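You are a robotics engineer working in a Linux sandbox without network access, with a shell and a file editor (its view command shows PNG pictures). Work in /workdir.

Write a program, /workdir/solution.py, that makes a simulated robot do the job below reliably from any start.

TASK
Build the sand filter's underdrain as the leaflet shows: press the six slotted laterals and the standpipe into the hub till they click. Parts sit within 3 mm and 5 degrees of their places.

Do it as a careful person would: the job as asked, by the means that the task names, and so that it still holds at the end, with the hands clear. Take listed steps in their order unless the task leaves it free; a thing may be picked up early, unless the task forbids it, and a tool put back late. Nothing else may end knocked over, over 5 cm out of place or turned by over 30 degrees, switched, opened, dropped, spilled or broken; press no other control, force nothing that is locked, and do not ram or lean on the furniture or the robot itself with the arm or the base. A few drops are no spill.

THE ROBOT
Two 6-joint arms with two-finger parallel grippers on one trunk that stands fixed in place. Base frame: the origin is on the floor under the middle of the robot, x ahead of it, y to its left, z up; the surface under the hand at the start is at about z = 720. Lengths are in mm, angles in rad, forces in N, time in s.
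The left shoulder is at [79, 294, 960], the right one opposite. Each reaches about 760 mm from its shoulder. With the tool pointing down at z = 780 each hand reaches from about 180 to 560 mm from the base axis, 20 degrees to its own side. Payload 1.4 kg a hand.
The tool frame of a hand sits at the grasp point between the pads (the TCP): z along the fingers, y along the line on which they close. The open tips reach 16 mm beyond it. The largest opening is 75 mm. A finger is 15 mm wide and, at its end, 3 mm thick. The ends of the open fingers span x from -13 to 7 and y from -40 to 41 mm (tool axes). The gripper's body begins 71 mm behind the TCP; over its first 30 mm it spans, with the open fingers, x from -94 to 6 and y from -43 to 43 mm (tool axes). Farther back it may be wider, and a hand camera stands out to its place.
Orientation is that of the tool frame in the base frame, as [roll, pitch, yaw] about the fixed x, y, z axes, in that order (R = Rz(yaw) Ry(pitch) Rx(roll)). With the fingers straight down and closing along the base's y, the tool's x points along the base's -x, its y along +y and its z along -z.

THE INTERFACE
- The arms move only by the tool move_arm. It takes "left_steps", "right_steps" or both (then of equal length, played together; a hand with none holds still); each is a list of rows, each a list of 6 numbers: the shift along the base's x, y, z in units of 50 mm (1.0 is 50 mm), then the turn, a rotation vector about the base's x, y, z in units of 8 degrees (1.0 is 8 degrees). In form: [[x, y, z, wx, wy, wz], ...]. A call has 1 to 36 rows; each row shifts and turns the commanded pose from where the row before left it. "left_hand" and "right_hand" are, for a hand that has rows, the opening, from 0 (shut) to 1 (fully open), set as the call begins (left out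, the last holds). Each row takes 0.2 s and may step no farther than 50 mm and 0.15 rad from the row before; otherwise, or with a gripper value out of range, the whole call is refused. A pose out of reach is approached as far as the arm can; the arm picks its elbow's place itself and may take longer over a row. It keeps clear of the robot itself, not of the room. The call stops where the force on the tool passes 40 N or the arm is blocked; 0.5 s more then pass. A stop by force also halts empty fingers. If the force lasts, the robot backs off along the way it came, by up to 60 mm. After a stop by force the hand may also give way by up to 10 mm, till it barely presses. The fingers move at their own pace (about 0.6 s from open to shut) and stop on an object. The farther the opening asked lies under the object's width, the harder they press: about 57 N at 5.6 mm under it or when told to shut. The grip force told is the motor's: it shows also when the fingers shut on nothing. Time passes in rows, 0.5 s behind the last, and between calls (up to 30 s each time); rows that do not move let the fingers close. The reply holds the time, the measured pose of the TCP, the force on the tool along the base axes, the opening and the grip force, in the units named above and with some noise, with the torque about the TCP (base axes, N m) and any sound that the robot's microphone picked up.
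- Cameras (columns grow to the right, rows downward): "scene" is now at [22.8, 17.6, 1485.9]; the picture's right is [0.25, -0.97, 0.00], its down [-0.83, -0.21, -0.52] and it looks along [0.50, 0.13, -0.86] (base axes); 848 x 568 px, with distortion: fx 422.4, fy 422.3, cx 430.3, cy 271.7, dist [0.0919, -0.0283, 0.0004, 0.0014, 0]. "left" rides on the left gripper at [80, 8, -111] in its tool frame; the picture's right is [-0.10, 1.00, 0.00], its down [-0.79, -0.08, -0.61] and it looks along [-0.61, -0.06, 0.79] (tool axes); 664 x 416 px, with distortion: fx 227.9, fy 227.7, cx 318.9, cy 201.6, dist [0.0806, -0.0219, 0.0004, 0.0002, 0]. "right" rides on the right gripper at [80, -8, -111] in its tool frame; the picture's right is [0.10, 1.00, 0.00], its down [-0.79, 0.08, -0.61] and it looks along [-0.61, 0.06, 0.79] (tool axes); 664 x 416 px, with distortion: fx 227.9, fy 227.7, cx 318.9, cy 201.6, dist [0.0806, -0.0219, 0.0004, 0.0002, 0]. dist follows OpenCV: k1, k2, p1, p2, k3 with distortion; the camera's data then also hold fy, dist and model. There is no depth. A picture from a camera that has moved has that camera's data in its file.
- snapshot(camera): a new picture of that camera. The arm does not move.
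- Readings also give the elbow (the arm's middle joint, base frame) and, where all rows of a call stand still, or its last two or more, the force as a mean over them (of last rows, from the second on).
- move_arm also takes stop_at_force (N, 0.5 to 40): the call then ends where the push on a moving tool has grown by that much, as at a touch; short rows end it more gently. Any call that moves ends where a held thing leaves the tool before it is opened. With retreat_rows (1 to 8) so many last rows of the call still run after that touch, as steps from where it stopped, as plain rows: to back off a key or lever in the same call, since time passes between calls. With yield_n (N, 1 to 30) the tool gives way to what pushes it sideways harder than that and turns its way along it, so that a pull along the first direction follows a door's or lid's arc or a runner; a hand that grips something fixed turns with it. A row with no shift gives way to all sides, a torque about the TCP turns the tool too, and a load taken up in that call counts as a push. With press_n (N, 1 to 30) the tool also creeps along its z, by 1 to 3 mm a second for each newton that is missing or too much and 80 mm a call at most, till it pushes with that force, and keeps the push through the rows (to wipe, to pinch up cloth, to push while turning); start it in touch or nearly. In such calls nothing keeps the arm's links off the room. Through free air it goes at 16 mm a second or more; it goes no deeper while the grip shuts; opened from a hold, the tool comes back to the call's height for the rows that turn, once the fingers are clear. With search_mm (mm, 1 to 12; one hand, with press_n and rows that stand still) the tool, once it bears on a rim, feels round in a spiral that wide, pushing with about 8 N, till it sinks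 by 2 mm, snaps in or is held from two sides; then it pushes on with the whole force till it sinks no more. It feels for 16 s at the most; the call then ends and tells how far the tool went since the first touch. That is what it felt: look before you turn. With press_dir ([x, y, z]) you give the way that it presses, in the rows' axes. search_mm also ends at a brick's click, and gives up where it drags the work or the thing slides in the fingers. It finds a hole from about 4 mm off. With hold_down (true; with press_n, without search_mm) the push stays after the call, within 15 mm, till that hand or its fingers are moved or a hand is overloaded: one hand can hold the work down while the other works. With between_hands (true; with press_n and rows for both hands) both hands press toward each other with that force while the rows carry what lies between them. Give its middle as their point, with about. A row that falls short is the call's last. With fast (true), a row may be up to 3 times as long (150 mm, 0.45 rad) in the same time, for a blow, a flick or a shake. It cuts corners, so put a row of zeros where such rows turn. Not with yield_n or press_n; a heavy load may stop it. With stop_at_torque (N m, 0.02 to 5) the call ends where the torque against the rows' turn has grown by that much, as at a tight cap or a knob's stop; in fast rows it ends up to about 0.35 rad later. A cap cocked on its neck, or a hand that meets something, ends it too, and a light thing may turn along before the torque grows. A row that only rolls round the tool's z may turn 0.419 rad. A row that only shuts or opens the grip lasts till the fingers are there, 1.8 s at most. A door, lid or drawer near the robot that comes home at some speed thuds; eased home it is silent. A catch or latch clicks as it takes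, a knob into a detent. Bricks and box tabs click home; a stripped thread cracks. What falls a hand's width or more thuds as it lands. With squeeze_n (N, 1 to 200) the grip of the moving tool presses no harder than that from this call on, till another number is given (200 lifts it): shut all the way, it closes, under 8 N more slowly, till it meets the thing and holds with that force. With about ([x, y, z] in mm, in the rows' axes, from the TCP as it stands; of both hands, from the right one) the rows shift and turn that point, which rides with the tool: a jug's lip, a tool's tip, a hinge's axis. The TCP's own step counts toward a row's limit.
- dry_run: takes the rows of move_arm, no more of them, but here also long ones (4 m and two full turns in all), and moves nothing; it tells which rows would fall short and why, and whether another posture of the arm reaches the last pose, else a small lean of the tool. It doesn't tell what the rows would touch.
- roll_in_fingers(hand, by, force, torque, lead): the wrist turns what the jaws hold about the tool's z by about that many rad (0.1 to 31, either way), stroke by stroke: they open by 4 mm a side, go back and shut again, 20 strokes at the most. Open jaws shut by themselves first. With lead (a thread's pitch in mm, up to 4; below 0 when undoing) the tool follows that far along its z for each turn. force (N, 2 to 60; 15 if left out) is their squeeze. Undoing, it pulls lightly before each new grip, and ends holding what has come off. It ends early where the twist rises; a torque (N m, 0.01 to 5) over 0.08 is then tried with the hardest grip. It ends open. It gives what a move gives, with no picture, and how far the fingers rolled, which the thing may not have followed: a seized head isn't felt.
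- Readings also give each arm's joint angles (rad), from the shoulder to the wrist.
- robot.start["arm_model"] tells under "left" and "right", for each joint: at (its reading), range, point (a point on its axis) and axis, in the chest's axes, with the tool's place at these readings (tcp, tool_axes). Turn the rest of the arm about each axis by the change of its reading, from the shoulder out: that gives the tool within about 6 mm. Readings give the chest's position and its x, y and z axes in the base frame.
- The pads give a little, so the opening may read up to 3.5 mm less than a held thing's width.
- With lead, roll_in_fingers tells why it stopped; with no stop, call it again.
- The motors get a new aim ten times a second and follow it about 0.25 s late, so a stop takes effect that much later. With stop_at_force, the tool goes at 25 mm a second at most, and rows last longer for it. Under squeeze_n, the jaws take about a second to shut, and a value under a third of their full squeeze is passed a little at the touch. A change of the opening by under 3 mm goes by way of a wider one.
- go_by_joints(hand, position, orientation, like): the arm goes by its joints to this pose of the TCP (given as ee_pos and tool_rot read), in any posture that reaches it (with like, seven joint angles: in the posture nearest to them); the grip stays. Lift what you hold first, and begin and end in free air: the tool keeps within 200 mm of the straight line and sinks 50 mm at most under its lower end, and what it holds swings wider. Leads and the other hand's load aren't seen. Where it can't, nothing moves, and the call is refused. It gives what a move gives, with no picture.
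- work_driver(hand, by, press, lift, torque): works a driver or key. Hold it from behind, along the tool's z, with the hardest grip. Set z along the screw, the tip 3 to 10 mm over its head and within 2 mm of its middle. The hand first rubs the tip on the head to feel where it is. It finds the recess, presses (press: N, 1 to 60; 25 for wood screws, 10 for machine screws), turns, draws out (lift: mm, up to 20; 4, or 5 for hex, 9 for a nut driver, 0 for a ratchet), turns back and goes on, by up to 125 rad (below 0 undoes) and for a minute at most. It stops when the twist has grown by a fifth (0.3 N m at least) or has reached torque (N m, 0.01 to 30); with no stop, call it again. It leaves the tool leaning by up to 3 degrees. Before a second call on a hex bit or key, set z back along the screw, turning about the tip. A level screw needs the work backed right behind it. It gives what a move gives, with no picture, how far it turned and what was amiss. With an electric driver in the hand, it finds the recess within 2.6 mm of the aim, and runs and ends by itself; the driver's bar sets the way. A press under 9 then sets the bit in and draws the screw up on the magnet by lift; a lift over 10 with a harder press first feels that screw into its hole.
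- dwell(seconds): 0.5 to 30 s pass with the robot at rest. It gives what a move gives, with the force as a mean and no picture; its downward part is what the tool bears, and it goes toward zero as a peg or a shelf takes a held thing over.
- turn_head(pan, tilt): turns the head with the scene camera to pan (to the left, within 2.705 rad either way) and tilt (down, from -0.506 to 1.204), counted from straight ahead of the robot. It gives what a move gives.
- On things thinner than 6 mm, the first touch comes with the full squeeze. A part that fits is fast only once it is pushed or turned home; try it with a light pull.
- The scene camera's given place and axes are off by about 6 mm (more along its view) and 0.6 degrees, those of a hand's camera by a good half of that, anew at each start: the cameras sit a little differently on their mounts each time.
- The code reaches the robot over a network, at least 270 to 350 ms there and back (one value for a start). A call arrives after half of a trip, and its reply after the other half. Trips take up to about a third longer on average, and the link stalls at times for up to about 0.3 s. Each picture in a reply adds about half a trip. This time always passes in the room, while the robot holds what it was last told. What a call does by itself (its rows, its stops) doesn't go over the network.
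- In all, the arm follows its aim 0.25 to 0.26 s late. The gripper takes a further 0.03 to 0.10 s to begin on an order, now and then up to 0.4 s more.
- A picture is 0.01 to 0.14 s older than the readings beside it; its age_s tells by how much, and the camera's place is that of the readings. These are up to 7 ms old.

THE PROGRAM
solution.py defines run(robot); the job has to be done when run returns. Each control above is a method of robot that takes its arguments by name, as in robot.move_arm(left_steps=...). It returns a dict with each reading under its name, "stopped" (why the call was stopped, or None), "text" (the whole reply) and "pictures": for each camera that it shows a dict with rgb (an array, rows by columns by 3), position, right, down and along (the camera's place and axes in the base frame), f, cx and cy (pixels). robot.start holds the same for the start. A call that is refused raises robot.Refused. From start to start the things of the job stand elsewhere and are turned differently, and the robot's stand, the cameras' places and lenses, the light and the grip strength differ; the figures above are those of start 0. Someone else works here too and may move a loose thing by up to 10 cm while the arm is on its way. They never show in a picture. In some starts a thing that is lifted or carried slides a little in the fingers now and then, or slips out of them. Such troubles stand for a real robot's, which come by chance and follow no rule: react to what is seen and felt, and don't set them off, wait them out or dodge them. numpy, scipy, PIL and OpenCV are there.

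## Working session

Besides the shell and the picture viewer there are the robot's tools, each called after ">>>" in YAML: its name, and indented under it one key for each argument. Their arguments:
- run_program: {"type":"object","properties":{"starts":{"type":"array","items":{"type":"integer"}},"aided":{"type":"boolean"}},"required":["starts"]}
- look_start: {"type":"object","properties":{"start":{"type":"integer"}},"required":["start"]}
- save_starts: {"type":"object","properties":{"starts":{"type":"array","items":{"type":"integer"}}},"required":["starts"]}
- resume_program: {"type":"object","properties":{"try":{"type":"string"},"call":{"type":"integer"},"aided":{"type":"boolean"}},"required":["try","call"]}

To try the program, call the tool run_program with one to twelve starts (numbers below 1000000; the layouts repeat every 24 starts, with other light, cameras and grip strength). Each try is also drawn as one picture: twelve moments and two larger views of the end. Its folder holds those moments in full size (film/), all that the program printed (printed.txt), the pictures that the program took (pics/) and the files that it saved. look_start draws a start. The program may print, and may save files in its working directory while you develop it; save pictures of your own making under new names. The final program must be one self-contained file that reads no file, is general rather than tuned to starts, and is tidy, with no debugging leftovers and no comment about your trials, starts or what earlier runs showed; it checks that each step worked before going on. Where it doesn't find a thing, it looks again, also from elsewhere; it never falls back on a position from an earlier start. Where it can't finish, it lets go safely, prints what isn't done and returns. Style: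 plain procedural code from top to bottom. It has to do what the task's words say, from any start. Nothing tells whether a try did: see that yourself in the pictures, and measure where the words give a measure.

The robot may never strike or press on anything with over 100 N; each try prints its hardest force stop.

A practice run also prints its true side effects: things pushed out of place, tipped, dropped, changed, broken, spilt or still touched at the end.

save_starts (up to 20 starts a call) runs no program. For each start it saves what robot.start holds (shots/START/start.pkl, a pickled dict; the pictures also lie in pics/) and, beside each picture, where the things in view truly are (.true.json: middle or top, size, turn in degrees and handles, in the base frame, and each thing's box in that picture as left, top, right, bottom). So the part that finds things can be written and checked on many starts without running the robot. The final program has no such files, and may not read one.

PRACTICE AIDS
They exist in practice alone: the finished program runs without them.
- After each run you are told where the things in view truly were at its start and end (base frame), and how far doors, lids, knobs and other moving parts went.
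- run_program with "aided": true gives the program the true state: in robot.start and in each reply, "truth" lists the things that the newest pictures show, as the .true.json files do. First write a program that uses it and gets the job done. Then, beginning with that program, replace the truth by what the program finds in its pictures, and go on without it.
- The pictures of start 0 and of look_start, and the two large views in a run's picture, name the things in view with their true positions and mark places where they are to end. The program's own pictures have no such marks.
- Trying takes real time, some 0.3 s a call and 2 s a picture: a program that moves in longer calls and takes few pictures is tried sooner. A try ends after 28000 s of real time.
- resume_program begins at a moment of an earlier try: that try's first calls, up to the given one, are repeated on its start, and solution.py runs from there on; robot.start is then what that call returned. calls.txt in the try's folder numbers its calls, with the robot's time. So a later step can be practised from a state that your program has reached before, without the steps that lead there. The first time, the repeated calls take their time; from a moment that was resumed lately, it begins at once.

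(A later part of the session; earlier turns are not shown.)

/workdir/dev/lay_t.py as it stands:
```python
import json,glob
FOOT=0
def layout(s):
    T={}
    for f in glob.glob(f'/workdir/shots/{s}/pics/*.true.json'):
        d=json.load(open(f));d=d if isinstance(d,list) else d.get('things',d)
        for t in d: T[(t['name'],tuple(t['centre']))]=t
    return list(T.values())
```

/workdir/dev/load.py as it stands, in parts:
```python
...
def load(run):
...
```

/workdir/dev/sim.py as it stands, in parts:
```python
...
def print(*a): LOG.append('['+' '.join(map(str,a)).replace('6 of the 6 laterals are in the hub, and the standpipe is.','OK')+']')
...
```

```bash
cd /workdir; cat src/d_eye.py src/e_table.py
```

```text
# ---------------------------------------------------------------- seeing

def project(view, points):
    """Pixels of points given in the base frame."""
    p = apply(inv(view['pose']), points)
    x, y = (p[..., i] / np.maximum(p[..., 2], 0.45 * norm(p, axis=-1)) for i in (0, 1))
    k1, k2, p1, p2, k3 = view['dist']
    r2 = np.minimum(x * x + y * y, 3.2)
    d = 1 + r2 * (k1 + r2 * (k2 + r2 * k3))
    return np.stack([view['f'] * (x * d + 2 * p1 * x * y + p2 * (r2 + 2 * x * x)) + view['cx'],
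                     view['fy'] * (y * d + p1 * (r2 + 2 * y * y) + 2 * p2 * x * y) + view['cy']], -1)


def sample(image, pixels, kind=cv2.INTER_LINEAR):
    return cv2.remap(image, pixels.astype(np.float32), None, kind)


def cover(view, pose, hulls, border=3):
    """Leave out of a view what these convex bodies hide."""
    for hull in hulls:
        corners = cv2.convexHull(project(view, apply(pose, hull)).round().astype(np.int32))
        cv2.fillConvexPoly(view['free'], corners, 0)
        cv2.polylines(view['free'], [corners], True, 0, 2 * border)


def develop(picture):
    """A view: the camera's given pose, the picture's brightness, warmth and gradients."""
    view = {k: picture[k] for k in ('f', 'fy', 'cx', 'cy', 'dist')}
    axes = np.transpose([picture['right'], picture['down'], picture['along']])
    view['pose'] = frame(picture['position'], Rotation.from_matrix(axes).as_matrix())
    rgb = cv2.GaussianBlur(picture['rgb'].astype(np.float32), (0, 0), 0.6)
    view['light'] = rgb.mean(2)
    tint = cv2.GaussianBlur(rgb[..., 0] - rgb[..., 2], (0, 0), 0.7)
    view['warmth'] = tint / (3 * view['light'] + 20)
    gain = 1 / np.sqrt(cv2.blur(view['light'], (15, 15)) / 128 + 0.1)
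    view['slopes'] = np.dstack([cv2.Scharr(c, -1, dx, 1 - dx) / 32 * gain
                                for c in (view['light'], 0.7 * tint) for dx in (1, 0)])
    view['free'] = np.pad(np.ones(np.subtract(tint.shape, 8), np.float32), 4)
    return view


def look(camera):
    """Take a picture; a hand comes to rest first, and its own fingers are left out."""
    if camera != 'scene':
        for _ in range(4):
            before = where(camera)
            rest(camera, 1)
            if apart(before, where(camera)) < 1.2:
                break
    view = develop(STATE['robot'].snapshot(camera=camera)['pictures'][camera])
    if camera == 'scene':
        return view
    view['angles'] = backward(camera, view['pose'] @ inv(MOUNT[camera])) - BACKLASH * ARM[camera]['way']
    view['pose'], view['tool'] = camera_pose(camera, view['angles']), true_pose(camera, view['angles'])
    cover(view, view['tool'], finger(1, opening(camera)) + finger(-1, opening(camera)) + [PALM], 4)
    return view


def hidden(part, points, eye):
    """Which points of a part lie behind its own cylinders."""
    rays = (eye - points) / norm(eye - points, axis=1)[:, None]
    behind = np.zeros(len(points), bool)
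    for axis, s0, s1, radius, lift in part['solids']:
        p = points - Z * lift
        along, rate = p @ axis, rays @ axis + 1e-9
        a, b = 1 - rate ** 2 + 1e-9, (p * rays).sum(1) - along * rate
        square = b * b - a * ((p * p).sum(1) - along ** 2 - (radius - 0.35) ** 2)
        root = np.sqrt(np.maximum(square, 0))
        ends = np.sort([(s0 + 0.35 - along) / rate, (s1 - 0.35 - along) / rate], 0)
        behind |= np.minimum((root - b) / a, ends[1]) > np.maximum((-root - b) / a, ends[0]).clip(0)
    return behind


def outline(part, eye):
    """All points of a part that can show as edges from the eye, with their tangents."""
    edges = [part['edges']]
    for axis, s0, s1, radius, lift in part['rods']:
        out = eye - Z * lift - axis * (eye - Z * lift).dot(axis)
        c = min(radius / norm(out), 0.999)
        for side in (1, -1):
            p = Z * lift + radius * (c * out + side * np.sqrt(1 - c * c) * np.cross(axis, out)) / norm(out)
            edges.append(segment(p + axis * s0, p + axis * s1, int((s1 - s0) / 3) + 1))
    return np.vstack(edges)


def match_edges(view, part, pose, width):
    """A part's visible edge points, their normals in the picture, the way to the picture's
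    edge along these, and that edge's strength."""
    eye = apply(inv(pose), view['pose'][:3, 3])
    edges = outline(part, eye)
    pixels = project(view, apply(pose, edges[:, :3]))
    tangent = project(view, apply(pose, edges[:, :3] + edges[:, 3:])) - pixels
    normal = tangent[:, ::-1] * (-1, 1) / (norm(tangent, axis=1)[:, None] + 1e-9)
    steps = np.arange(-width - 0.5, width + 0.6, 0.5)
    slopes = sample(view['slopes'], pixels[:, None] + normal[:, None] * steps[:, None], cv2.INTER_CUBIC)
    strength = norm(np.einsum('nscd,nd->nsc', slopes.reshape(len(edges), -1, 2, 2), normal), axis=2)
    a, b, c = strength[:, :-2], strength[:, 1:-1], strength[:, 2:]
    peaks = b * ((b >= a) & (b > c))
    best = np.arange(len(edges)), (np.sqrt(peaks) * np.exp(-0.7 * (steps[1:-1] / width) ** 2)).argmax(1)
    way = steps[1:-1][best[1]] + (0.25 * (a - c) / np.minimum(a - 2 * b + c, -1e-6))[best].clip(-0.5, 0.5)
    shows = ~hidden(part, edges[:, :3], eye) & (sample(view['free'], pixels[None])[0] > 0.9)
    shows &= norm(tangent, axis=1) > 0.25 * np.median(norm(tangent, axis=1))
    return shows, edges[:, :3], normal, way, peaks[best]


def fit(views, part, guess, doubt, widths=(6, 5, 4, 3, 2, 1.5, 1.5), start=None):
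    """Fit a part's pose to the pictures' edges, near a guess with a doubt of (mm, mm, mm,
    degrees, degrees, degrees) in its own axes. Gives the pose and the share of edges met."""
    prior = np.diag(1 / np.r_[doubt[:3], np.radians(doubt[3:])] ** 2)
    probes = np.diag([0.1] * 3 + [0.001] * 3)
    pose = guess if start is None else start
    for width in widths:
        A, b, met = prior.copy(), -prior @ untwist(inv(guess) @ pose), []
        for view in views:
            shows, *found = match_edges(view, part, pose, width)
            points, normal, way, strength = (f[shows] for f in found)
            moved = project(view, np.array([apply(pose @ twist(d), points) for d in [np.zeros(6), *probes]]))
            J = ((moved[1:] - moved[0]) * normal).sum(2).T / probes.diagonal()
            trust = np.clip((strength - 1.5) / 6, 0, 1)
            step = np.zeros(6)
            for _ in range(3):
                weight = 2 * trust / (1 + ((way - J @ step) / (0.3 * width)) ** 2)
                step = np.linalg.solve(A + J.T @ (J * weight[:, None]), b + J.T @ (weight * way))
            A, b = A + J.T @ (J * weight[:, None]), b + J.T @ (weight * way)
            met += list(np.clip(2 * trust, 0, 1) * np.exp(-(way / 0.7) ** 2))
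        pose = pose @ twist(np.linalg.solve(A, b))
    return pose, np.sum(met) / max(len(met), 50)


def polish(views, part, guess, doubt, start=None):
    """Fit, then try afresh from beside the best pose for as long as that meets more edges."""
    pose, quality = fit(views, part, guess, doubt, start=start)
    hops = np.diag(np.r_[np.minimum(doubt[:3], 5), np.radians(np.minimum(doubt[3:], 4))])
    for _ in range(3):
        tries = [fit(views, part, guess, doubt, (4, 3, 2, 1.5, 1.5), pose @ twist(hop)) for hop in [*hops, *-hops]]
        other, better = max(tries, key=lambda t: t[1])
        if better < quality + 0.015:
            break
        pose, quality = other, better
    return fit(views, part, guess, doubt, (1.5, 1.5, 1.5), pose)


def seek(view, part, guess, radius, doubt):
    """Fit a part that may lie within a radius of the guess, across the line of sight."""
    shows, points, normal = match_edges(view, part, guess, 1)[:3]
    if shows.sum() < 20:
        return guess, 0.0
    ray = guess[:3, 3] - view['pose'][:3, 3]
    steps = np.arange(-radius, radius + 1, 2.5)
    shifts = np.array(list(itertools.product(steps, steps))) @ across(ray / norm(ray))
    pixels = project(view, apply(guess, points[shows]) + shifts[:, None])
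    slopes = [sample(view['slopes'], pixels + normal[shows] * d) for d in (-1.5, 0, 1.5)]
    strength = norm((np.reshape(slopes, (3, len(shifts), -1, 2, 2)) * normal[shows, None]).sum(4), axis=3)
    score = (strength.max(0).clip(1, 8) * sample(view['free'], pixels)).mean(1).astype(np.float32)
    peaks = score * (score == cv2.dilate(score.reshape(len(steps), -1), np.ones((3, 3))).ravel())
    best = [np.zeros(3), *shifts[np.argsort(-peaks)[:2 + radius // 15]]]
    return max((fit([view], part, shift(*s) @ guess, doubt) for s in best), key=lambda t: t[1])


def sight(view, thing, radius, doubt=(15, 15, 2.5, 0.5, 0.7, 8)):
    """The pose of a level thing that should lie within a radius of where it was seen last."""
    part, old = thing['part'], thing['pose']
    rough = seek(view, part, old, radius, np.add(doubt, (0, 0, 8, 0, 1, 0)))[0]
    level = flat(*rough[:2, 3], old[2, 3] - TABLE, heading(rough))
    pose, quality = polish([view], part, level, doubt, rough)
    if quality < 0.38 or apart(pose, old) > radius + 8:
        raise Trouble(f"the {part['name']} is not where it was")
    return pose


# ---------------------------------------------------------------- the table, seen from the head

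CELL, CORNER, SIZE = 4, np.array([0, -800]), np.array([250, 400])
HEAD_POSES = [(0.05, 1.0), (0.35, 0.9), (-0.3, 0.9), (0.05, 1.15)]
SCENE_DOUBT = (8, 8, 4, 1, 2, 10)


def cells(points):
    return np.clip((points[..., :2] - CORNER) / CELL, 0, SIZE - 1).round().astype(np.int32)


def paint(grid, points, value):
    cv2.fillConvexPoly(grid, cv2.convexHull(cells(points)[:, ::-1].copy()), float(value))


def disc(radius):
    return cv2.getStructuringElement(cv2.MORPH_ELLIPSE, (2 * round(radius / CELL) + 1,) * 2)


def top_view(view, image, height):
    """An image laid on a level plane, cell by cell."""
    x, y = np.indices(SIZE) * CELL + CORNER[:, None, None]
    pixels = project(view, np.dstack([x, y, np.full(x.shape, TABLE + height)]))
    return sample(np.float32(image * view['free']), pixels)


def mark_wood(view):
    """Note how far each pixel is something other than wood, and how light it is against wood."""
    middle = project(view, box(range(350, 600, 10), range(-250, 400, 10), [TABLE]))[None]
    wood = np.percentile(sample(view['warmth'], middle), 60)
    view['other'] = np.clip((wood - 0.04 - view['warmth']) / 0.05, 0, 1)
    view['shade'] = view['light'] / np.median(sample(view['light'], middle))


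def spot(view, part, count):
    """Level poses where a blotch of the part's size and shade lies on the wood."""
    dark = part is HUB
    alike = np.clip((1.25 - view['shade'] if dark else view['shade'] - 0.5) / 0.3, 0, 1)
    image = top_view(view, view['other'] * alike, 24 if dark else part['height'])
    length, width = (0, 42) if dark else (part['skin'][:, 0].max() - 14, part['width'] / 2 + 1)
    x, y = np.mgrid[-30:31, -30:31] * CELL
    turns = np.arange(0, 1 if dark else 180, 6)
    scores = []
    for a in np.radians(turns):
        out = np.hypot((abs(x * np.cos(a) + y * np.sin(a)) - length).clip(0), y * np.cos(a) - x * np.sin(a)) - width
        inner, outer = out < -2, (out > 5) & (out < 18)
        scores.append(cv2.filter2D(image, -1, inner / inner.sum() - outer / outer.sum()))
    score, which = np.max(scores, 0), np.argmax(scores, 0)
    x, y = np.indices(SIZE) * CELL + CORNER[:, None, None]
    score[(x < 200) | (np.hypot(x - 60, abs(y) - 300) > 830) | (abs(y) > 660)] = 0
    peaks = np.argwhere((score == cv2.dilate(score, disc(16))) & (score > 0.25))
    peaks = sorted(peaks, key=lambda p: -score[tuple(p)])[:count]
    return [flat(*(CORNER + CELL * p), part['height'], turns[which[tuple(p)]]) for p in peaks]


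def find(view, part, count, least):
    """Up to count such parts on the table, the best fit first."""
    turns = range(0, 60, 12) if part is HUB else (0, 180)
    found = [max((seek(view, part, guess @ turn(Z, a), 10, SCENE_DOUBT) for a in turns), key=lambda t: t[1])
             for guess in spot(view, part, count + 5)]
    poses = []
    for pose, quality in sorted(found, key=lambda t: -t[1]):
        if quality > least and all(apart(pose, p) > 22 for p in poses):
            poses.append(pose)
    return [dict(part=part, pose=flat(*p[:2, 3], part['height'], heading(p))) for p in poses[:count]]


def sits_at(view, part, seat):
    pose, quality = fit([view], part, seat, (8, 4, 3, 1, 3, 5))
    return quality > 0.4 and apart(pose, seat) < 9


def read_table(view):
    """The hub with what is in it, and the loose parts; nothing if the hub does not show."""
    mark_wood(view)
    hubs = find(view, HUB, 1, 0.33)
    if not hubs:
        return []
    pose = hubs[0]['pose']
    filled = tuple(k for k in range(6) if sits_at(view, LATERAL, pose @ SOCKETS[k]))
    hub = dict(part=hub_shape(filled, sits_at(view, PIPE, pose @ TOP_SOCKET)), pose=pose)
    hub['pose'] = sight(view, hub, 5, SCENE_DOUBT)
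    hub['pose'] = flat(*hub['pose'][:2, 3], 0, heading(hub['pose']))
    cover(view, hub['pose'], hub['part']['hulls'], 2)
    things = [hub]
    for part, count, least in ((PIPE, 1 - hub['part']['topped'], 0.6), (LATERAL, 6 - len(filled), 0.5)):
        for thing in find(view, part, count, least) if count else ():
            cover(view, thing['pose'], part['hulls'], 2)
            things.append(thing)
    return things


def map_table(view, things):
    """Map how high the other things stand. The leaflet is told from the wall by its print."""
    paper = cv2.morphologyEx(view['shade'], cv2.MORPH_CLOSE, np.ones((31, 31)))
    ink = np.uint8((view['shade'] < 0.55 * paper) & (view['other'] * view['free'] > 0.9))
    solid = view['other'] * cv2.dilate(cv2.erode(ink, np.ones((2, 2))), np.ones((41, 41)))
    standing, heights = 1, np.zeros(SIZE, np.float32)
    for height in range(0, 300, 20):
        layer = cv2.morphologyEx(np.uint8(top_view(view, solid, height) > 0.5), cv2.MORPH_OPEN, disc(8))
        standing = standing & cv2.morphologyEx(layer, cv2.MORPH_CLOSE, disc(12))
        heights += 20 * standing
    # Near the robot, what is not wood is the floor beyond the table's edge, or something low.
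    i, j = cells(np.array([500, 430]))
    heights[:i] = np.minimum(heights[:i], 50)
    heights[:i, :j] = 0
    STATE['clutter'] = heights
    if 'table' not in STATE:
        STATE['table'] = np.zeros(SIZE, np.uint8)
        paint(STATE['table'], np.vstack([apply(t['pose'], t['part']['skin']) for t in things]), 1)
        STATE['table'] = cv2.erode(STATE['table'], disc(20))
        STATE['rests'] = [dict(part=PIPE_REST, pose=shift(z=-PIPE['height']) @ t['pose'])
                          for t in things if t['part'] is PIPE]
    for thing in things:
        if thing['part'] is PIPE and all(apart(thing['pose'], rest['pose']) > 45 for rest in STATE['rests']):
            thing['pose'][2, 3] = TABLE + 20


def survey():
    """Look over the table with the hands parked, from more than one side if a part is missing."""
    best = 0, None, None
    for pan, tilt in HEAD_POSES:
        if STATE.get('head') != (pan, tilt):
            STATE['head'], STATE['reply'] = (pan, tilt), STATE['robot'].turn_head(pan=pan, tilt=tilt)
        view = look('scene')
        things = read_table(view)
        count = len(things) + sum(len(t['part']['filled']) + t['part']['topped'] for t in things[:1])
        if count > best[0]:
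            best = count, view, things
        if count == 8:
            break
    if not best[0]:
        raise Trouble('the hub is not to be seen')
    STATE['things'], STATE['hub'] = best[2], best[2][0]
    map_table(*best[1:])
```

```bash
cd /workdir; cat src/f_move.py src/g_plan.py
```

```text
# ---------------------------------------------------------------- moving among the things

PARK = {h: shift(130, 570 * s, 950) @ turn(Z, 60 * s) @ DOWN for h, s in SIDE.items()}


def ground(margin, without=(), more=()):
    """A map of how high things reach over the table, each grown by a margin."""
    things = [t for t in STATE['things'] + STATE['rests'] if not any(t is w for w in without)]
    hulls = [apply(t['pose'], hull) for t in things for hull in t['part']['hulls']] + list(more)
    heights = np.zeros(SIZE, np.float32)
    for hull in sorted(hulls, key=lambda points: points[:, 2].max()):
        paint(heights, hull, hull[:, 2].max() - TABLE)
    return cv2.dilate(np.maximum(heights, STATE['clutter']), disc(margin))


def headroom(heights, points, *poses):
    """How far points stay above the map at these poses."""
    p = np.vstack([apply(T, points) for T in poses])
    return (p[:, 2] - TABLE - heights[tuple(cells(p).T)]).min()


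def on_table(point):
    return STATE['table'][tuple(cells(point))] > 0


def laden(part, grip):
    """Points on a hand and on the part that it holds."""
    return np.vstack([hand_points(part['width']), apply(inv(grip), part['skin'])])


def body(hand):
    held = ARM[hand]['held']
    return laden(held['part'], ARM[hand]['grip']) if held else hand_points(opening(hand))


def route(hand, start, goal, heights, points):
    """The lowest clear way between two poses: where it begins above the start, its joint
    angles, and where it ends above the goal. It may bend toward the shoulder."""
    for rise, bend in sorted(itertools.product(range(0, 260, 10), (0, 150, 300)), key=sum):
        level = min(start[2, 3], goal[2, 3]) + rise
        a, b = (shift(z=max(level - T[2, 3], 0)) @ T for T in (start, goal))
        if headroom(heights, points, a, b) < 12:
            continue
        qa, qb = (np.clip(angles_for(hand, T), LOW, HIGH) for T in (a, b))
        middle = (qa + qb) / 2
        pulled = shift(-bend * np.cos(middle[0]), -bend * np.sin(middle[0])) @ forward(hand, middle)
        middle = np.clip(backward(hand, pulled), LOW, HIGH)
        count = 2 + int(max((apart(a, b) + bend) / 22, abs(qb - qa).max() / 0.07))
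        path = [(1 - s) ** 2 * qa + 2 * s * (1 - s) * middle + s * s * qb for s in eased(count)]
        if headroom(heights, points, *(true_pose(hand, q) for q in path)) >= 12:
            return a, path, b
    return None


def travel(hand, goal, width=None):
    """Take a hand up, across and down to a pose, clear of the things and the other hand."""
    start, other = where(hand), OTHER[hand]
    heights = ground(16, [ARM[h]['held'] for h in ARM], [apply(where(other), body(other))])
    way = route(hand, start, goal, heights, body(hand) if width is None else hand_points(width))
    if not way:
        raise Trouble(f'the {hand} hand has no clear way')
    up = straight(hand, start, way[0], 10) if apart(start, way[0]) > 1 else []
    down = straight(hand, way[2], goal, 10) if apart(way[2], goal) > 1 else []
    aims = aims_along(hand, up + way[1] + down)
    send({hand: aims + aims[-1:]}, None if width is None else {hand: width})


def park(hand):
    """Take a hand out of the head's view; after a stop, its aim is set anew there."""
    if apart(where(hand), PARK[hand]) > 40:
        travel(hand, PARK[hand])
    if ARM[hand]['adrift']:
        q, reply = angles_for(hand, PARK[hand]), STATE['reply']
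        T = forward(hand, q)
        STATE['reply'] = STATE['robot'].go_by_joints(
            hand=hand, position=T[:3, 3].tolist(), like=list(reply[hand + '_joint angles']),
            orientation=Rotation.from_matrix(T[:3, :3]).as_euler('xyz').tolist())
        ARM[hand].update(aim=q, adrift=False)


def viewpoints(hand, target, places, pitches, rolls, heights):
    """Clear poses in reach from which a target lies at one of these places in the tool frame."""
    bearing = np.degrees(np.arctan2(target[1] - 300 * SIDE[hand], target[0] - 60))
    poses = [shift(*target) @ turn(Z, bearing + swing) @ turn(X, roll) @ turn(Y, -pitch) @ DOWN @ inv(shift(*place))
             for swing, pitch, roll, place in itertools.product(range(-60, 61, 15), pitches, rolls, places)]
    return [T for T in poses if leeway(hand, T) > 0.12 and headroom(heights, hand_points(75), T) > 30]


def unlike(hand, poses, seen):
    """The pose whose joint angles differ most from all that were seen from."""
    return max(poses, key=lambda T: min(norm(angles_for(hand, T) - q) for q in seen))


def misfit(unknowns, hand, sightings, hub):
    """How badly arm errors and a turn of the hub explain the sightings, in standard deviations."""
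    errors, middle = unknowns[:15] * ARM_DOUBT, hub @ turn(Z, unknowns[15]) @ shift(z=30)
    terms = [unknowns[:15], unknowns[15:] / 1.5]
    for q, seen in sightings:
        camera = camera_pose(hand, q, errors)
        pose = camera @ seen @ shift(z=30)
        ray = (pose - camera)[:3, 3] / apart(pose, camera)
        terms += [np.array([*across(ray), ray]) @ (pose - middle)[:3, 3] / (0.5, 0.4, 0.8),
                  np.degrees(untwist(inv(middle) @ pose)[3:]) / 0.4]
    return np.concatenate(terms)


def calibrate(hand):
    """Look at the hub from several sides, and fit the arm's errors so that the sightings agree."""
    hub, sightings, tried = STATE['hub'], [], []
    poses = viewpoints(hand, hub['pose'][:3, 3] + 30 * Z, [(25, y, 105) for y in (-35, 0, 35)],
                       (0, 20, 40), (-20, 0, 20), ground(30))
    while poses and len(sightings) < 6 and len(tried) < len(sightings) + 3:
        pose = unlike(hand, poses, tried) if tried else min(poses, key=lambda T: norm(angles_for(hand, T)[3:]))
        tried.append(angles_for(hand, pose))
        travel(hand, pose, 75)
        view = look(hand)
        try:
            seen = sight(view, hub, 25 if sightings else 50, (15, 15, 12, 5, 5, 8))
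        except Trouble:
            continue
        sightings.append((view['angles'], inv(view['pose']) @ seen))
        fitted = least_squares(misfit, np.zeros(16), args=(hand, sightings, hub['pose']), loss='soft_l1')
        ARM[hand]['errors'] = fitted.x[:15] * ARM_DOUBT
    if len(sightings) < 6 or abs(fitted.fun).mean() > 1.2:
        ARM[hand]['errors'] = np.zeros(15)
        raise Trouble(f'the sightings of the hub from the {hand} hand do not agree')
    ARM[hand]['calibrated'] = True


def pick(hand, thing, spin, grip):
    """Grip a part that is rolled by spin, after a look from afar and one from near by."""
    part = thing['part']
    for back, radius in ((85, 25), (40, 10)):
        travel(hand, thing['pose'] @ turn(X, spin) @ grip @ shift(z=-back), part['span'])
        thing['pose'] = sight(look(hand), thing, radius)
    goal = thing['pose'] @ turn(X, spin) @ grip
    slide({hand: goal}, 6)
    settle(hand, goal, 1.5)
    rest(hand, 5, 0)
    if abs(opening(hand) - part['width']) > 4:
        raise Trouble(f"the {hand} hand has not got the {part['name']}")
    ARM[hand].update(held=thing, grip=grip, home=goal)


def release(hand):
    """Open a hand and draw it back along its fingers."""
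    held, ARM[hand]['held'] = ARM[hand]['held'], None
    if held:
        held['pose'] = where(hand) @ inv(ARM[hand]['grip'])
    rest(hand, 4, min(max(opening(hand), 24) + 22, 75))
    slide({hand: where(hand) @ shift(z=-45)}, 8)


def put_down(hand, goal):
    """Set what a hand holds on the table, with the tool at this pose."""
    travel(hand, shift(z=12) @ goal)
    slide({hand: shift(z=-1) @ goal}, 3)
    release(hand)


# ---------------------------------------------------------------- planning

WORK = np.array([400, 30])
LATERAL_GRIPS = [shift(-12, 0, 8) @ turn(Y, -pitch) @ DOWN for pitch in (25, 30, 20, 35, 15, 40)]
PIPE_GRIPS = [shift(-86) @ turn(Y, -pitch) @ turn(Z, flip) @ DOWN @ shift(z=-8)
              for flip, pitches in ((180, (15, 25, 0, 35)), (0, (30, 45))) for pitch in pitches]


def carrying_grips(part):
    if part['name'] == 'hub':
        return [shift(z=56) @ turn(Z, a) @ turn(Y, -pitch) @ DOWN
                for pitch in (15, 0, 30, 45) for a in range(0, 360, 15)]
    places = (0, -25) if part is LATERAL else (0, -45, 45, -86)
    return [shift(x, 0, 8) @ turn(Y, -pitch) @ turn(Z, flip) @ DOWN
            for pitch in (15, 0, 30, 40) for x in places for flip in (0, 180)]


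def holds(hand, thing, grips):
    """The ways to grip a thing where it is, each a spin about its axis and a grip, the easy first."""
    part, heights, found = thing['part'], ground(8, [thing]), []
    points = hand_points(part['span'])
    for spin, grip in itertools.product(range(-part['spin'], part['spin'] + 1, 5), grips):
        poses = [thing['pose'] @ turn(X, spin) @ grip @ shift(z=-back) for back in (0, 40, 85)]
        room = leeway(hand, *poses)
        if room > 0.03 and headroom(heights, points, *poses) > -2:
            found.append((abs(spin) - 150 * min(room, 0.15), spin, grip))
    return [way[1:] for way in sorted(found, key=lambda way: way[0])]


def plan_carry(thing, goals):
    """A hand, a spin, a grip and the first of the goals to which it can carry a thing."""
    part, heights = thing['part'], ground(16, [thing])
    ways = [(min(leeway(h, thing['pose'] @ turn(X, spin) @ grip), 0.25), h, spin, grip)
            for h in ARM for spin, grip in holds(h, thing, carrying_grips(part))]
    for goal in goals:
        rated = [(min(room, leeway(h, goal @ grip)), h, spin, grip) for room, h, spin, grip in ways]
        for room, hand, spin, grip in sorted(rated, key=lambda r: abs(r[2]) / 150 - r[0])[:4]:
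            if room > 0.03 and headroom(heights, hand_points(part['span']), goal @ grip) > 0 and route(
                    hand, thing['pose'] @ turn(X, spin) @ grip, goal @ grip, heights, laden(part, grip)):
                return hand, spin, grip, goal
    return None


def pair_grips(pose, k, choice, heights, margin):
    """With the hub at this pose: for each hand a socket of pair k, a lateral, a spin and a grip.
    A choice gives each hand a loose lateral with its holds, or None to back a seated one."""
    plan = {}
    sockets = sorted((k, k + 3), key=lambda s: -(pose @ SOCKETS[s])[1, 3])
    for hand, socket, (thing, ways) in zip(ARM, sockets, choice):
        seats = [pose @ SOCKETS[socket] @ shift(-back) for back in (0, 45)]
        if (thing is None) != (socket in STATE['hub']['part']['filled']):
            return None
        for spin, grip in ways[:8]:
            poses = [seat @ grip for seat in seats]
            if leeway(hand, *poses) > margin and headroom(heights, laden(LATERAL, grip), *poses) > 2:
                plan[hand] = socket, thing, spin, grip
                break
        else:
            return None
    return plan


def choices():
    """Which laterals the hands may take next, each from its own side, those near by first."""
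    loose = sorted((t for t in STATE['things'] if t['part'] is LATERAL), key=lambda t: t['pose'][1, 3])
    share, backing = (len(loose) + 1) // 2, (None, [(0, grip) for grip in LATERAL_GRIPS])
    left, right = ([(t, holds(h, t, LATERAL_GRIPS)) for t in loose[::-SIDE[h]][:share]] for h in ARM)
    pairs = [(a, b) for a in left + [backing] for b in right + [backing] if a[0] is not b[0] and a[1] and b[1]]
    return sorted(pairs, key=lambda pair: sum(norm(t['pose'][:2, 3] - WORK) for t, _ in pair if t))


def open_pairs():
    """The pairs of sockets to fill next; one that is half filled comes first."""
    filled = STATE['hub']['part']['filled']
    return [k for k in range(3) if (k in filled) != (k + 3 in filled)] or [k for k in range(3) if k not in filled]


def plan_pair():
    """A way to fit the next pair with the hub where it is."""
    hub = STATE['hub']
    for choice, k in itertools.product(choices(), open_pairs()):
        plan = pair_grips(hub['pose'], k, choice, ground(10, [hub, choice[0][0], choice[1][0]]), 0.06)
        if plan and on_table(hub['pose'][:3, 3]):
            return plan
    return None


def hub_places():
    """Clear places for the hub at which the next pair can be fitted, the handiest first."""
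    hub, places = STATE['hub'], []
    for x, y, skew, k in itertools.product(range(320, 521, 20), range(-60, 181, 20), range(-24, 25, 8), open_pairs()):
        swing = wrap(90 + skew - 60 * k - heading(hub['pose']), 180)
        cost = norm((x, y) - WORK) + 0.3 * norm((x, y) - hub['pose'][:2, 3]) + 2 * abs(skew) + 0.5 * abs(swing)
        places.append((cost, k, flat(x, y, 0, heading(hub['pose']) + swing)))
    heights = ground(28, [hub])
    places = [(k, pose) for _, k, pose in sorted(places, key=lambda p: p[0])
              if on_table(pose[:3, 3] - 10 * X) and headroom(heights, hub['part']['skin'], pose) > -1]
    for choice in choices():
        heights = ground(20, [hub, choice[0][0], choice[1][0]])
        yield from (pose for k, pose in places if pair_grips(pose, k, choice, heights, 0.14))


def free_places(thing, middle, headings):
    """Clear places on the table for a lateral or the standpipe, from a middle outward."""
    part, heights = thing['part'], ground(32, [thing])
    spots = sorted(box(range(300, 601, 30), range(-450, 451, 30)), key=lambda p: norm(p - middle))
    poses = (flat(*p, min(part['height'], 20), a) for p in spots if on_table(p) for a in headings)
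    return (T for T in poses if headroom(heights, part['skin'], T) > -3 and apart(T, thing['pose']) > 40)


def pipe_grip(thing):
    """A hand, a spin, a grip and a turn about the hub with which the standpipe can be fitted."""
    hub, best = STATE['hub']['pose'], (0.1, None)
    for hand in ('right', 'left'):
        ways = holds(hand, thing, PIPE_GRIPS)
        for grip in PIPE_GRIPS:
            spins = [spin for spin, g in ways if g is grip]
            for swing in range(0, 360 if spins else 0, 10):
                seat = hub @ turn(Z, swing) @ TOP_SOCKET @ grip
                room = min(leeway(hand, seat, shift(z=45) @ seat), 0.4) * (1 - abs(spins[0]) / 90)
                best = max(best, (room, (hand, spins[0], grip, swing)), key=lambda b: b[0])
    return best[1]
```

```bash
cd /workdir; cat src/h_task.py; cat dev/lib.py dev/edit.py dev/simall.sh
```

```text
# ---------------------------------------------------------------- the job

def ready(*hands):
    """Whether these hands are calibrated; those that are not, are calibrated now instead."""
    new = [hand for hand in hands if not ARM[hand]['calibrated']]
    for hand in new:
        park(OTHER[hand])
        calibrate(hand)
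    return not new


def carry(thing, goals):
    """Move a thing to the first of the goals that a hand can take it to; tells if there is one."""
    plan = plan_carry(thing, goals)
    if plan and ready(plan[0]):
        hand, spin, grip, goal = plan
        pick(hand, thing, spin, grip)
        put_down(hand, goal @ grip)
    return bool(plan)


def clear_a_lateral():
    """Lay a lateral that cannot be gripped, or else the one most in the way, at its own side."""
    loose = sorted((t for t in STATE['things'] if t['part'] is LATERAL), key=lambda t: t['pose'][1, 3])
    jobs = [(t, 'right' if i < len(loose) / 2 else 'left') for i, t in enumerate(loose)]
    jobs.sort(key=lambda job: (bool(holds(job[1], job[0], LATERAL_GRIPS)), norm(job[0]['pose'][:2, 3] - WORK)))
    for thing, hand in jobs:
        places = free_places(thing, (420, 330 * SIDE[hand]), -SIDE[hand] * np.array([0, 30, 60, 85, -30]))
        if carry(thing, (T for T in places if leeway(hand, T @ LATERAL_GRIPS[0]) > 0.15)):
            return
    raise Trouble('there is no way to fit the next laterals')


def sight_hub(hand, socket):
    """The hub's pose as a hand sees it past the lateral that it holds."""
    hub, grip = STATE['hub'], ARM[hand]['grip']
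    heights = ground(16, [ARM[h]['held'] for h in ARM])
    poses = [hub['pose'] @ SOCKETS[socket] @ shift(ahead, -aside * SIDE[hand], up) @ grip
             for ahead in (-10, -50) for aside in (85, -85, 60, -60) for up in (60, 85)]
    poses = [T for T in poses if leeway(hand, T) > 0.03 and headroom(heights, body(hand), T) > 15]
    if not poses:
        raise Trouble(f'the {hand} hand cannot look at the hub')
    travel(hand, poses[0])
    view = look(hand)
    cover(view, view['tool'] @ inv(grip), LATERAL['hulls'], 6)
    return sight(view, hub, 20)


def sight_grip(hand):
    """See how the lateral sits in the fingers now."""
    view = look(hand)
    pose, quality = polish([view], LATERAL, view['tool'] @ inv(ARM[hand]['grip']), (10, 1.5, 4, 0.1, 5, 1.5))
    if quality < 0.45:
        raise Trouble(f'the lateral is not as it should be in the {hand} hand')
    ARM[hand]['grip'] = inv(pose) @ view['tool']


def line_up(hand, seat):
    """Bring the held lateral's spigot before its socket."""
    travel(hand, seat @ shift(-42) @ ARM[hand]['grip'])
    sight_grip(hand)
    goal = seat @ shift(-23) @ ARM[hand]['grip']
    if leeway(hand, goal) < -0.02 or headroom(ground(0, STATE['things']), body(hand), goal) < 1:
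        raise Trouble(f'the lateral has turned too far in the {hand} hand')
    slide({hand: goal}, 4)
    settle(hand, goal, 1.0, apply(inv(ARM[hand]['grip']), 60 * X))


def press(seats, forces):
    """Push the held parts to their seats, and then harder step by step till all have clicked."""
    STATE['clicks'] = 0
    slide({h: seat @ shift(2) @ ARM[h]['grip'] for h, seat in seats.items()}, 2.5)
    aims = {h: ARM[h]['aim'] for h in seats}
    for force in forces:
        if STATE['clicks'] < len(seats):
            send({h: [aims[h] + lean(h, force * seats[h][:3, 0])] * 3 for h in seats})
    send({h: [aims[h]] * 2 for h in seats})


def draw_back(seats, way):
    """Pull the hands back from their seats; gives how far they came, together."""
    before = {h: where(h) for h in seats}
    slide({h: shift(*-way * seats[h][:3, 0]) @ before[h] for h in seats}, 4)
    return sum((before[h] - where(h))[:3, 3] @ seats[h][:3, 0] for h in seats)


def fit_pair(plan):
    """Press two laterals into opposite sockets, each backing the other, and try them by a pull."""
    hub, free = STATE['hub'], [h for h in ARM if plan[h][1]]
    for hand in sorted(ARM, key=lambda h: h not in free):
        socket, thing, spin, grip = plan[hand]
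        pick(hand, thing or dict(part=LATERAL, pose=hub['pose'] @ SOCKETS[socket]), spin, grip)
        if thing:
            travel(hand, hub['pose'] @ SOCKETS[socket] @ shift(-110, 0, 60) @ grip)
        else:
            ARM[hand]['home'] = None
    seats = {h: sight_hub(h, plan[h][0]) @ SOCKETS[plan[h][0]] if h in free else ARM[h]['held']['pose'] for h in ARM}
    for hand in free:
        line_up(hand, seats[hand])
    for hand in ARM:
        ARM[hand]['home'] = None
    press(seats, (3, 6, 9, 11))
    seated = {h: where(h) for h in ARM}
    fast = STATE['clicks'] > 0 and draw_back(seats, 14) < 10
    if fast:
        slide(seated, 4)
    else:
        draw_back(seats, 30)
    for hand in ARM:
        release(hand)
    if not fast:
        raise Trouble('the pair of laterals did not click home')


def sight_pipe(hand, count):
    """The poses of the hub and of the standpipe that the other hand holds over it."""
    other, hub = OTHER[hand], STATE['hub']
    heights = ground(35, [ARM[other]['held']], [apply(where(other), body(other))])
    poses = viewpoints(hand, hub['pose'][:3, 3] + 65 * Z, [(-20, y, 105) for y in (-110, 110)],
                       (20, 35, 50), (0,), heights)
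    poses = [T for T in poses if (T - hub['pose'])[1, 3] * SIDE[hand] > 20]
    if not poses:
        raise Trouble('the standpipe cannot be looked at')
    views, pipe = [], where(other) @ inv(ARM[other]['grip'])
    for _ in range(count):
        seen = [view['angles'] for view in views]
        travel(hand, unlike(hand, poses, seen) if seen else max(poses, key=lambda T: leeway(hand, T)), 0)
        views.append(look(hand))
        cover(views[-1], where(other), [hand_points(PIPE['width'])], 8)
    rough = seek(views[-1], PIPE, pipe, 25, (10, 10, 10, 0.1, 6, 6))[0]
    pipe, quality = polish(views, PIPE, rough, (10, 10, 10, 0.1, 6, 6))
    if quality < 0.4:
        raise Trouble('the standpipe is not as it should be in the fingers')
    for view in views:
        cover(view, pipe, PIPE['hulls'], 2)
    return polish(views, hub['part'], sight(views[-1], hub, 20), (10, 10, 4, 1, 1, 5))[0], pipe


def fit_pipe(thing, hand, spin, grip, swing):
    """Stand the pipe over the hub, line it up as the other hand sees it, and press it home."""
    pick(hand, thing, spin, grip)
    seat = STATE['hub']['pose'] @ turn(Z, swing) @ TOP_SOCKET
    travel(hand, shift(z=50) @ seat @ grip)
    for _ in range(3):
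        hub, pipe = sight_pipe(OTHER[hand], 2)
        ARM[hand]['grip'] = inv(pipe) @ where(hand)
        seat = hub @ turn(Z, swing) @ TOP_SOCKET
        miss = apply(inv(seat) @ pipe, np.array([99 * X, -99 * X]))[:, 1:]
        goal = shift(z=27) @ seat @ ARM[hand]['grip']
        slide({hand: goal}, 4)
        settle(hand, goal, 1.0, apply(inv(ARM[hand]['grip']), 99 * X))
        if norm(miss[0]) < 4 and norm(miss[1]) < 10:
            break
    press({hand: seat}, (3, 6, 10, 15))
    if not STATE['clicks']:
        draw_back({hand: seat}, 45)
        raise Trouble('the standpipe did not click home')
    release(hand)


def next_step():
    """Do what the leaflet asks next, or make room for it."""
    hub, pipes = STATE['hub'], [t for t in STATE['things'] if t['part'] is PIPE]
    if open_pairs():
        plan = plan_pair()
        if plan and ready(*ARM):
            fit_pair(plan)
        elif not plan and not carry(hub, hub_places()):
            clear_a_lateral()
    elif not pipes:
        raise Trouble('the standpipe is not to be seen')
    elif plan := pipe_grip(pipes[0]):
        if ready(*ARM):
            fit_pipe(pipes[0], *plan)
    else:
        places = free_places(pipes[0], (420, -300), (90, 45, 135, 0, 180))
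        if not carry(pipes[0], (T for T in places if pipe_grip(dict(part=PIPE, pose=T)))):
            raise Trouble('there is no way to fit the standpipe')


def let_go():
    """Put back what the hands hold, open them and park them."""
    for hand in ARM:
        if ARM[hand]['held'] and ARM[hand]['home'] is not None:
            put_down(hand, ARM[hand]['home'])
        elif ARM[hand]['held'] or abs(opening(hand) - 70) > 24 and apart(where(hand), PARK[hand]) > 40:
            release(hand)
    for hand in ARM:
        park(hand)


def run(robot):
    STATE.clear()
    STATE.update(robot=robot, reply=robot.start, clicks=0, things=[], rests=[], clutter=np.zeros(SIZE, np.float32))
    for hand in ARM:
        ARM[hand].update(errors=np.zeros(15), way=np.zeros(6), aim=motor_angles(hand), held=None,
                         calibrated=False, adrift=False)
    troubles = 0
    for _ in range(30):
        try:
            let_go()
            survey()
            part = STATE['hub']['part']
            if (len(part['filled']) == 6 and part['topped']) or troubles > 9:
                break
            next_step()
        except (Trouble, robot.Refused) as trouble:
            print('Trouble:', trouble)
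            troubles += 1
    part = STATE['hub']['part'] if 'hub' in STATE else HUB
    print(f"{len(part['filled'])} of the 6 laterals are in the hub, and the standpipe is{'' if part['topped'] else ' not'}.")
import pickle,json,glob,sys,time
for _f in [f[:-3] for f in sorted(__import__('os').listdir('/workdir/src'))]: exec(compile(open(f'/workdir/src/{_f}.py').read(),_f+'.py','exec'))
np.set_printoptions(precision=2,suppress=True,linewidth=200)
for _h in ARM: ARM[_h].update(errors=np.zeros(15),way=np.zeros(6),held=None)
NAMES={'filter hub':HUB,'slotted lateral':LATERAL,'standpipe':PIPE}
def tpose(t):
    if t['name']=='filter hub': return flat(*t['centre'][:2],0,t['yaw'])
    return flat(*t['centre'][:2],t['centre'][2]-720,t['yaw']+90)
def overlay(rgb,view,items,s=3,size=(400,330),flip=True):
    uv=[]
    for part,pose in items:
        shows,P,n,way,st=match_edges(view,part,pose,1.5);uv.append(project(view,apply(pose,P))[shows])
    uv=np.vstack(uv)
    c=(uv.min(0)+uv.max(0))/2 if len(uv) else np.array([320,200]);k=-s if flip else s
    A=np.array([[k,0,size[0]/2-k*c[0]],[0,k,size[1]/2-k*c[1]]],float)
    im=(255*(rgb/255.)**.7).astype('uint8');im[...,1]=np.where(view['free']>.5,im[...,1],im[...,1]*.85)
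    im=cv2.warpAffine(im,A,size,flags=cv2.INTER_CUBIC)
    for p in uv: cv2.circle(im,tuple(int(round(x)) for x in A@[*p,1]),1,(255,0,0),-1)
    return im
def sheet(tiles,fn='/tmp/a.png',cols=4):
    tiles=list(tiles)
    while len(tiles)%cols: tiles.append(tiles[0]*0)
    cv2.imwrite(fn,np.vstack([np.hstack(tiles[i:i+cols]) for i in range(0,len(tiles),cols)])[...,::-1])
# arm errors known from earlier bundle fits (dev only)
KNOWN={(22,'left'):([16,4,-3,-14,4,-55],[-7,2,-2]),(22,'right'):([9,18,-9,43,69,-21],[8,5,-1]),(7,'left'):([3,0,2,22,4,95],[6,-1,-2]),(7,'right'):([-8,6,3,-8,18,36],[-2,-1,-3]),(8,'left'):([14,7,-3,-38,24,25],[-9,-2,1]),(8,'right'):([-7,3,-5,-15,-7,13],[-5,-4,-7])}
def handview(a,errors=None):
    h=a['cam'];v=develop(a['pic']);e=np.zeros(15) if errors is None else errors
    v['angles']=backward(h,v['pose']@inv(MOUNT[h]));v['pose']=camera_pose(h,v['angles'],e);v['tool']=true_pose(h,v['angles'],e)
    o=a['r'][h+'_opening'];cover(v,v['tool'],finger(1,o)+finger(-1,o)+[PALM],4);v['rgb']=a['pic']['rgb'];return v
def known(s,h): o,b=KNOWN[s,h];return np.r_[np.array(o)*1e-3,b,np.zeros(6)]
def multi(views,part,guess,doubt,r=6):
    best=None
    for d in itertools.product((0,-r,r),(0,-r,r),(0,-r,r)):
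        if np.count_nonzero(d)>2: continue
        p,q=fit(views,part,shift(*d)@guess,doubt,(6,4,3,2,1.5,1.5))
        if best is None or q>best[1]:best=p,q
    return best
def refit(make,vals,free,data,rounds=5,width=1.5):
    """data: list of [view,pose]"""
    for it in range(rounds):
        part=make(**vals);n=len(free);A=np.eye(n)*1.;b=np.zeros(n);Q=[]
        parts=[make(**{**vals,k:vals[k]+.02}) for k in free]
        for d in data:
            v=d[0];d[1],q=fit([v],part,d[1],(10,10,10,5 if part is not None and make is hub_shape else 10,5,5),(width,width));pose=d[1];Q.append(q)
            shows,P,nn,way,st=match_edges(v,part,pose,width);eye=apply(inv(pose),v['pose'][:3,3])
            u0=project(v,apply(pose,P))
            try: Jd=np.array([((project(v,apply(pose,outline(p,eye)[:,:3]))-u0)*nn).sum(1)/.02 for p in parts]).T
            except ValueError: continue
            pr=np.diag([.1]*3+[.001]*3);Jp=np.array([((project(v,apply(pose@twist(x),P))-u0)*nn).sum(1) for x in pr]).T/pr.diagonal()
            w=shows*np.clip((st-1.5)/6,0,1)/(1+(way/(.4*width))**2)
            H=Jp.T@(Jp*w[:,None])+np.diag([.01]*3+[100]*3);C=Jd.T@(Jp*w[:,None])
            A+=Jd.T@(Jd*w[:,None])-C@np.linalg.solve(H,C.T);b+=Jd.T@(w*way)-C@np.linalg.solve(H,Jp.T@(w*way))
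        s=np.linalg.solve(A,b)
        for k,x in zip(free,s): vals[k]=float(round(vals[k]+x,3))
        print(round(np.mean(Q),3),{k:round(vals[k],2) for k in free})
    return vals
def sub(f,*pairs):
    s=open('/workdir/src/'+f).read()
    for a,b in zip(pairs[::2],pairs[1::2]):
        assert a in s,(f,a); s=s.replace(a,b)
    open('/workdir/src/'+f,'w').write(s)
def swap(f,start,end,new):
    s=open('/workdir/src/'+f).read();i=s.index(start);j=s.index(end,i+1) if end else len(s)
    open('/workdir/src/'+f,'w').write(s[:i]+new+s[j:])
export OMP_NUM_THREADS=1 OPENBLAS_NUM_THREADS=1
(timeout 550 python sim.py "($1)[0::2]" > /tmp/s0.txt 2>&1 &  timeout 550 python sim.py "($1)[1::2]" > /tmp/s1.txt 2>&1; wait); cat /tmp/s0.txt /tmp/s1.txt | cut -c1-300
```

```bash
cd /workdir; python -c "
import json,glob
f=glob.glob('shots/0/pics/*scene*.true.json')[0];print(json.dumps(json.load(open(f)))[:2500])"; ls dev runs; cat dev/e9.py | head -80; cat dev/load.py; cat dev/sim.py
```

```text
{"time_s": 0.0, "things": [{"name": "filter hub", "centre": [450.0, 59.0, 749.0], "size": [90.0, 89.0, 58.0], "yaw": 86.0, "tilt": 0, "foot_top_z": [720.0, 778.0], "box": [437, 265, 488, 314]}, {"name": "slotted lateral", "centre": [619.0, 493.0, 734.0], "size": [32.0, 28.0, 120.0], "yaw": -97.0, "tilt": 90, "foot_top_z": [720.0, 748.0], "box": [277, 168, 313, 210]}, {"name": "slotted lateral", "centre": [458.0, 424.0, 734.0], "size": [32.0, 28.0, 120.0], "yaw": -104.0, "tilt": 90, "foot_top_z": [720.0, 748.0], "box": [272, 227, 315, 274]}, {"name": "slotted lateral", "centre": [414.0, 254.0, 734.0], "size": [32.0, 28.0, 120.0], "yaw": -105.0, "tilt": 90, "foot_top_z": [720.0, 748.0], "box": [341, 260, 384, 311]}, {"name": "slotted lateral", "centre": [511.0, -34.0, 734.0], "size": [32.0, 28.0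, 120.0], "yaw": -86.0, "tilt": 90, "foot_top_z": [720.0, 748.0], "box": [503, 250, 522, 305]}, {"name": "slotted lateral", "centre": [485.0, -143.0, 734.0], "size": [32.0, 28.0, 120.0], "yaw": -94.0, "tilt": 90, "foot_top_z": [720.0, 748.0], "box": [553, 295, 573, 329]}, {"name": "slotted lateral", "centre": [507.0, -233.0, 734.0], "size": [32.0, 28.0, 120.0], "yaw": -109.0, "tilt": 90, "foot_top_z": [720.0, 748.0], "box": [604, 276, 630, 328]}, {"name": "standpipe", "centre": [628.0, -153.0, 748.0], "size": [40.0, 40.0, 199.0], "yaw": -3.0, "tilt": 90, "foot_top_z": [726.0, 770.0], "box": [530, 220, 632, 259]}, {"name": "pipe rest", "centre": [630.0, -154.0, 727.0], "size": [140.0, 60.0, 14.0], "yaw": -93.0, "tilt": 0, "foot_top_z": [720.0, 734.0]}]}
dev:
an2.py
base0.py
cal1.py
cal2.py
cal3.py
cal4.py
cal5.py
cal6.py
d1.py
d2.py
d3.py
e1.py
e2.py
e3.py
e4.py
e5.py
e6.py
e7.py
e8.py
e9.py
edit.py
fing.py
fit0.py
fit1.py
fit2.py
fit3.py
kin.py
kin0.py
kp.py
lay.py
lay_t.py
lib.py
load.py
mot0.py
mot1.py
pg.py
pg2.py
sim.py
simall.sh
st.py
t1.py
t2.py
t3.py
t4.py
t5.py
t6.py
t7.py
t8.py
t9.py
v.py

runs:
003_start6
004_start22
005_start22
006_start22
006_start7
006_start8
007_start22
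008_start22
009_start22
010_start3
def run(robot):
    import pickle
    STATE.update(robot=robot, reply=robot.start, clicks=0)
    STATE['scene shift']=np.eye(4)
    for h in ARM:
        ARM[h].update(errors=np.zeros(15), way=np.zeros(6), part=None, adrift=False)
        ARM[h]['aim']=motor_angles(h)
    robot.turn_head(pan=0.05, tilt=1.0)
    slide({h: shift(130, 570*SIDE[h], 950) @ turn(Z, 60*SIDE[h]) @ DOWN for h in ARM}, 30)
    r=robot.snapshot(camera='scene')
    pickle.dump((dict(r['pictures']['scene']), r.get('truth')), open('scene.pkl','wb'))
    print([where(h)[:3,3].round(1) for h in ARM])
import pickle
def load(run):
    L=pickle.load(open(f'/workdir/runs/{run}/log.pkl','rb'));P=pickle.load(open(f'/workdir/runs/{run}/pics.pkl','rb'))
    out=[];last=None;k=0
    for name,tag,kw,r,cmd in L:
        if 'left_ee_pos' in r: last=r
        if name=='snapshot':
            out.append(dict(cam=P[k][0],tag=P[k][1],pic=P[k][2],truth=P[k][3].get('truth'),r=last,cmd=cmd));k+=1
    return out
# kinematic dry run of the planner with true poses
exec(open('lib.py').read())
import lay_t
class R:
    class Refused(Exception): pass
    def __init__(s): s.start={}
Q={};LOG=[];W={}
def motor_angles(h): return Q[h].copy()
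def angles(h): return Q[h].copy()
OPEN={h:75 for h in ARM}
def opening(h): return OPEN[h]
def aims_along(h,path): return list(path)
def lean(h,f): return np.zeros(6)
def send(aims,grips=None):
    for h in aims:
        for q in aims[h]:
            if (q<LOW-.06).any() or (q>HIGH+.06).any(): LOG.append('LIMIT')
        Q[h]=aims[h][-1];ARM[h]['aim']=Q[h];W['rows']=W.get('rows',0)+len(aims[h])
    for h,w in (grips or {}).items(): OPEN[h]=w if w else W.get('width',0)
def settle(h,goal,*a):
    if apart(where(h),goal)>5: raise Trouble('settle')
def look(c): return dict(angles=Q[c].copy(),pose=camera_pose(c,Q[c]),tool=where(c))
def cover(*a): pass
def sight(v,t,*a): W['width']=t['part']['width'];return t['pose']
def sight_grip(h): pass
def calibrate(h):
    poses=viewpoints(h,STATE['hub']['pose'][:3,3]+30*Z,[(25,y,105) for y in (-35,0,35)],(0,20,40),(-20,0,20),ground(30));LOG.append(f'cal{h[0]}{len(poses)}')
    if not poses: raise Trouble('cal')
    tried=[]
    for i in range(6):
        p=unlike(h,poses,tried) if tried else poses[0];tried.append(angles_for(h,p));travel(h,p,75)
    ARM[h]['calibrated']=True
def seek(v,p,g,*a): return g,1
def polish(v,p,g,*a): return g,1
def press(seats,f):
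    slide({h:seats[h]@ARM[h]['grip'] for h in seats});STATE['clicks']=2;hub=STATE['hub'];f=set(hub['part']['filled']);top=False
    for h in seats:
        t=ARM[h]['held'];W['things']=[x for x in W['things'] if x is not t]
        if t['part'] is PIPE: top=True
        else: f.add(min(range(6),key=lambda k:apart(hub['pose']@SOCKETS[k],seats[h])))
    W['new']=hub_shape(tuple(sorted(f)),top);LOG.append('PIPE' if top else 'pair')
def draw_back(s,w): return 0
_carry=carry
def carry(t,goals):
    cal=sum(ARM[h]["calibrated"] for h in ARM);r=_carry(t,goals)
    if r and cal==sum(ARM[h]["calibrated"] for h in ARM): LOG.append(f"{t['part']['name'][:3]}>{t['pose'][0,3]:.0f},{t['pose'][1,3]:.0f}")
    return r
def survey():
    if 'new' in W: W['things'][0]['part']=W.pop('new')
    for t in W['things']: t['pose']=flat(*t['pose'][:2,3],t['part']['height'] if t['part'] is not PIPE else max(20,t['pose'][2,3]-720),heading(t['pose']))
    STATE['things']=list(W['things']);STATE['hub']=W['things'][0];STATE['clutter']=W['clutter']
    if 'table' not in STATE:
        STATE['table']=np.zeros(SIZE,np.uint8);paint(STATE['table'],np.vstack([apply(t['pose'],t['part']['skin']) for t in W['things']]),1);STATE['table']=cv2.erode(STATE['table'],disc(20))
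        STATE['rests']=[dict(part=PIPE_REST,pose=shift(z=-PIPE['height'])@t['pose']) for t in W['things'] if t['part'] is PIPE]
    if W.get('disturb'): W.pop('disturb')()
_print=print
_fp=fit_pipe
def fit_pipe(t,h,sp,g,sw): LOG.append(f"{h[0]},{sp},g{[x is g for x in PIPE_GRIPS].index(True)},{sw}");_fp(t,h,sp,g,sw)
_ns=next_step
def next_step():
    if sum("Trouble" in x for x in LOG)>1: raise SystemError
    _ns()
def print(*a): LOG.append('['+' '.join(map(str,a)).replace('6 of the 6 laterals are in the hub, and the standpipe is.','OK')+']')
def one(s,seed=None):
    T=lay_t.layout(s);W.clear();LOG.clear();rng=np.random.default_rng(seed or 0)
    things=[dict(part=NAMES[t['name']],pose=flat(*t['centre'][:2],NAMES[t['name']]['height'],heading(tpose(t)))) for t in T if t['name'] in NAMES];things.sort(key=lambda t:t['part'] is not HUB)
    W['things']=things;W['clutter']=np.zeros(SIZE,np.float32)
    P=np.vstack([apply(t['pose'],t['part']['skin']) for t in things]);pp=[t for t in things if t['part'] is PIPE][0]['pose'];yc=pp[1,3]+140
    xf=P[abs(P[:,1]-yc)<210,0].max()+40;paint(W['clutter'],box((xf,990),(yc-190,yc+190),(0,)),280)
    if seed:
        def disturb():
            for _ in range(200):
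                t=things[rng.integers(len(things))];a=rng.uniform(0,6.28);r=rng.uniform(40,100)
                p=shift(r*np.cos(a),r*np.sin(a))@t['pose']@turn(Z,rng.uniform(-180,180) if seed%2 else rng.uniform(-20,20))
                if headroom(ground(8,[t]),t['part']['skin'],p)>-2 and on_table(p[:3,3]): t['pose']=p;LOG.append(f"(moved {t['part']['name'][:3]} {p[0,3]:.0f},{p[1,3]:.0f},{heading(p):.0f})");return
        W['disturb']=disturb
    for h in ARM: Q[h]=backward(h,PARK[h]);OPEN[h]=75
    t0=time.time()
    try: run(R())
    except SystemError: pass
    _print(s,seed or '',round(time.time()-t0),W['rows'],' '.join(LOG),flush=True)
if __name__=='__main__':
    for s in eval(sys.argv[1]): one(*s) if isinstance(s,tuple) else one(s)
```

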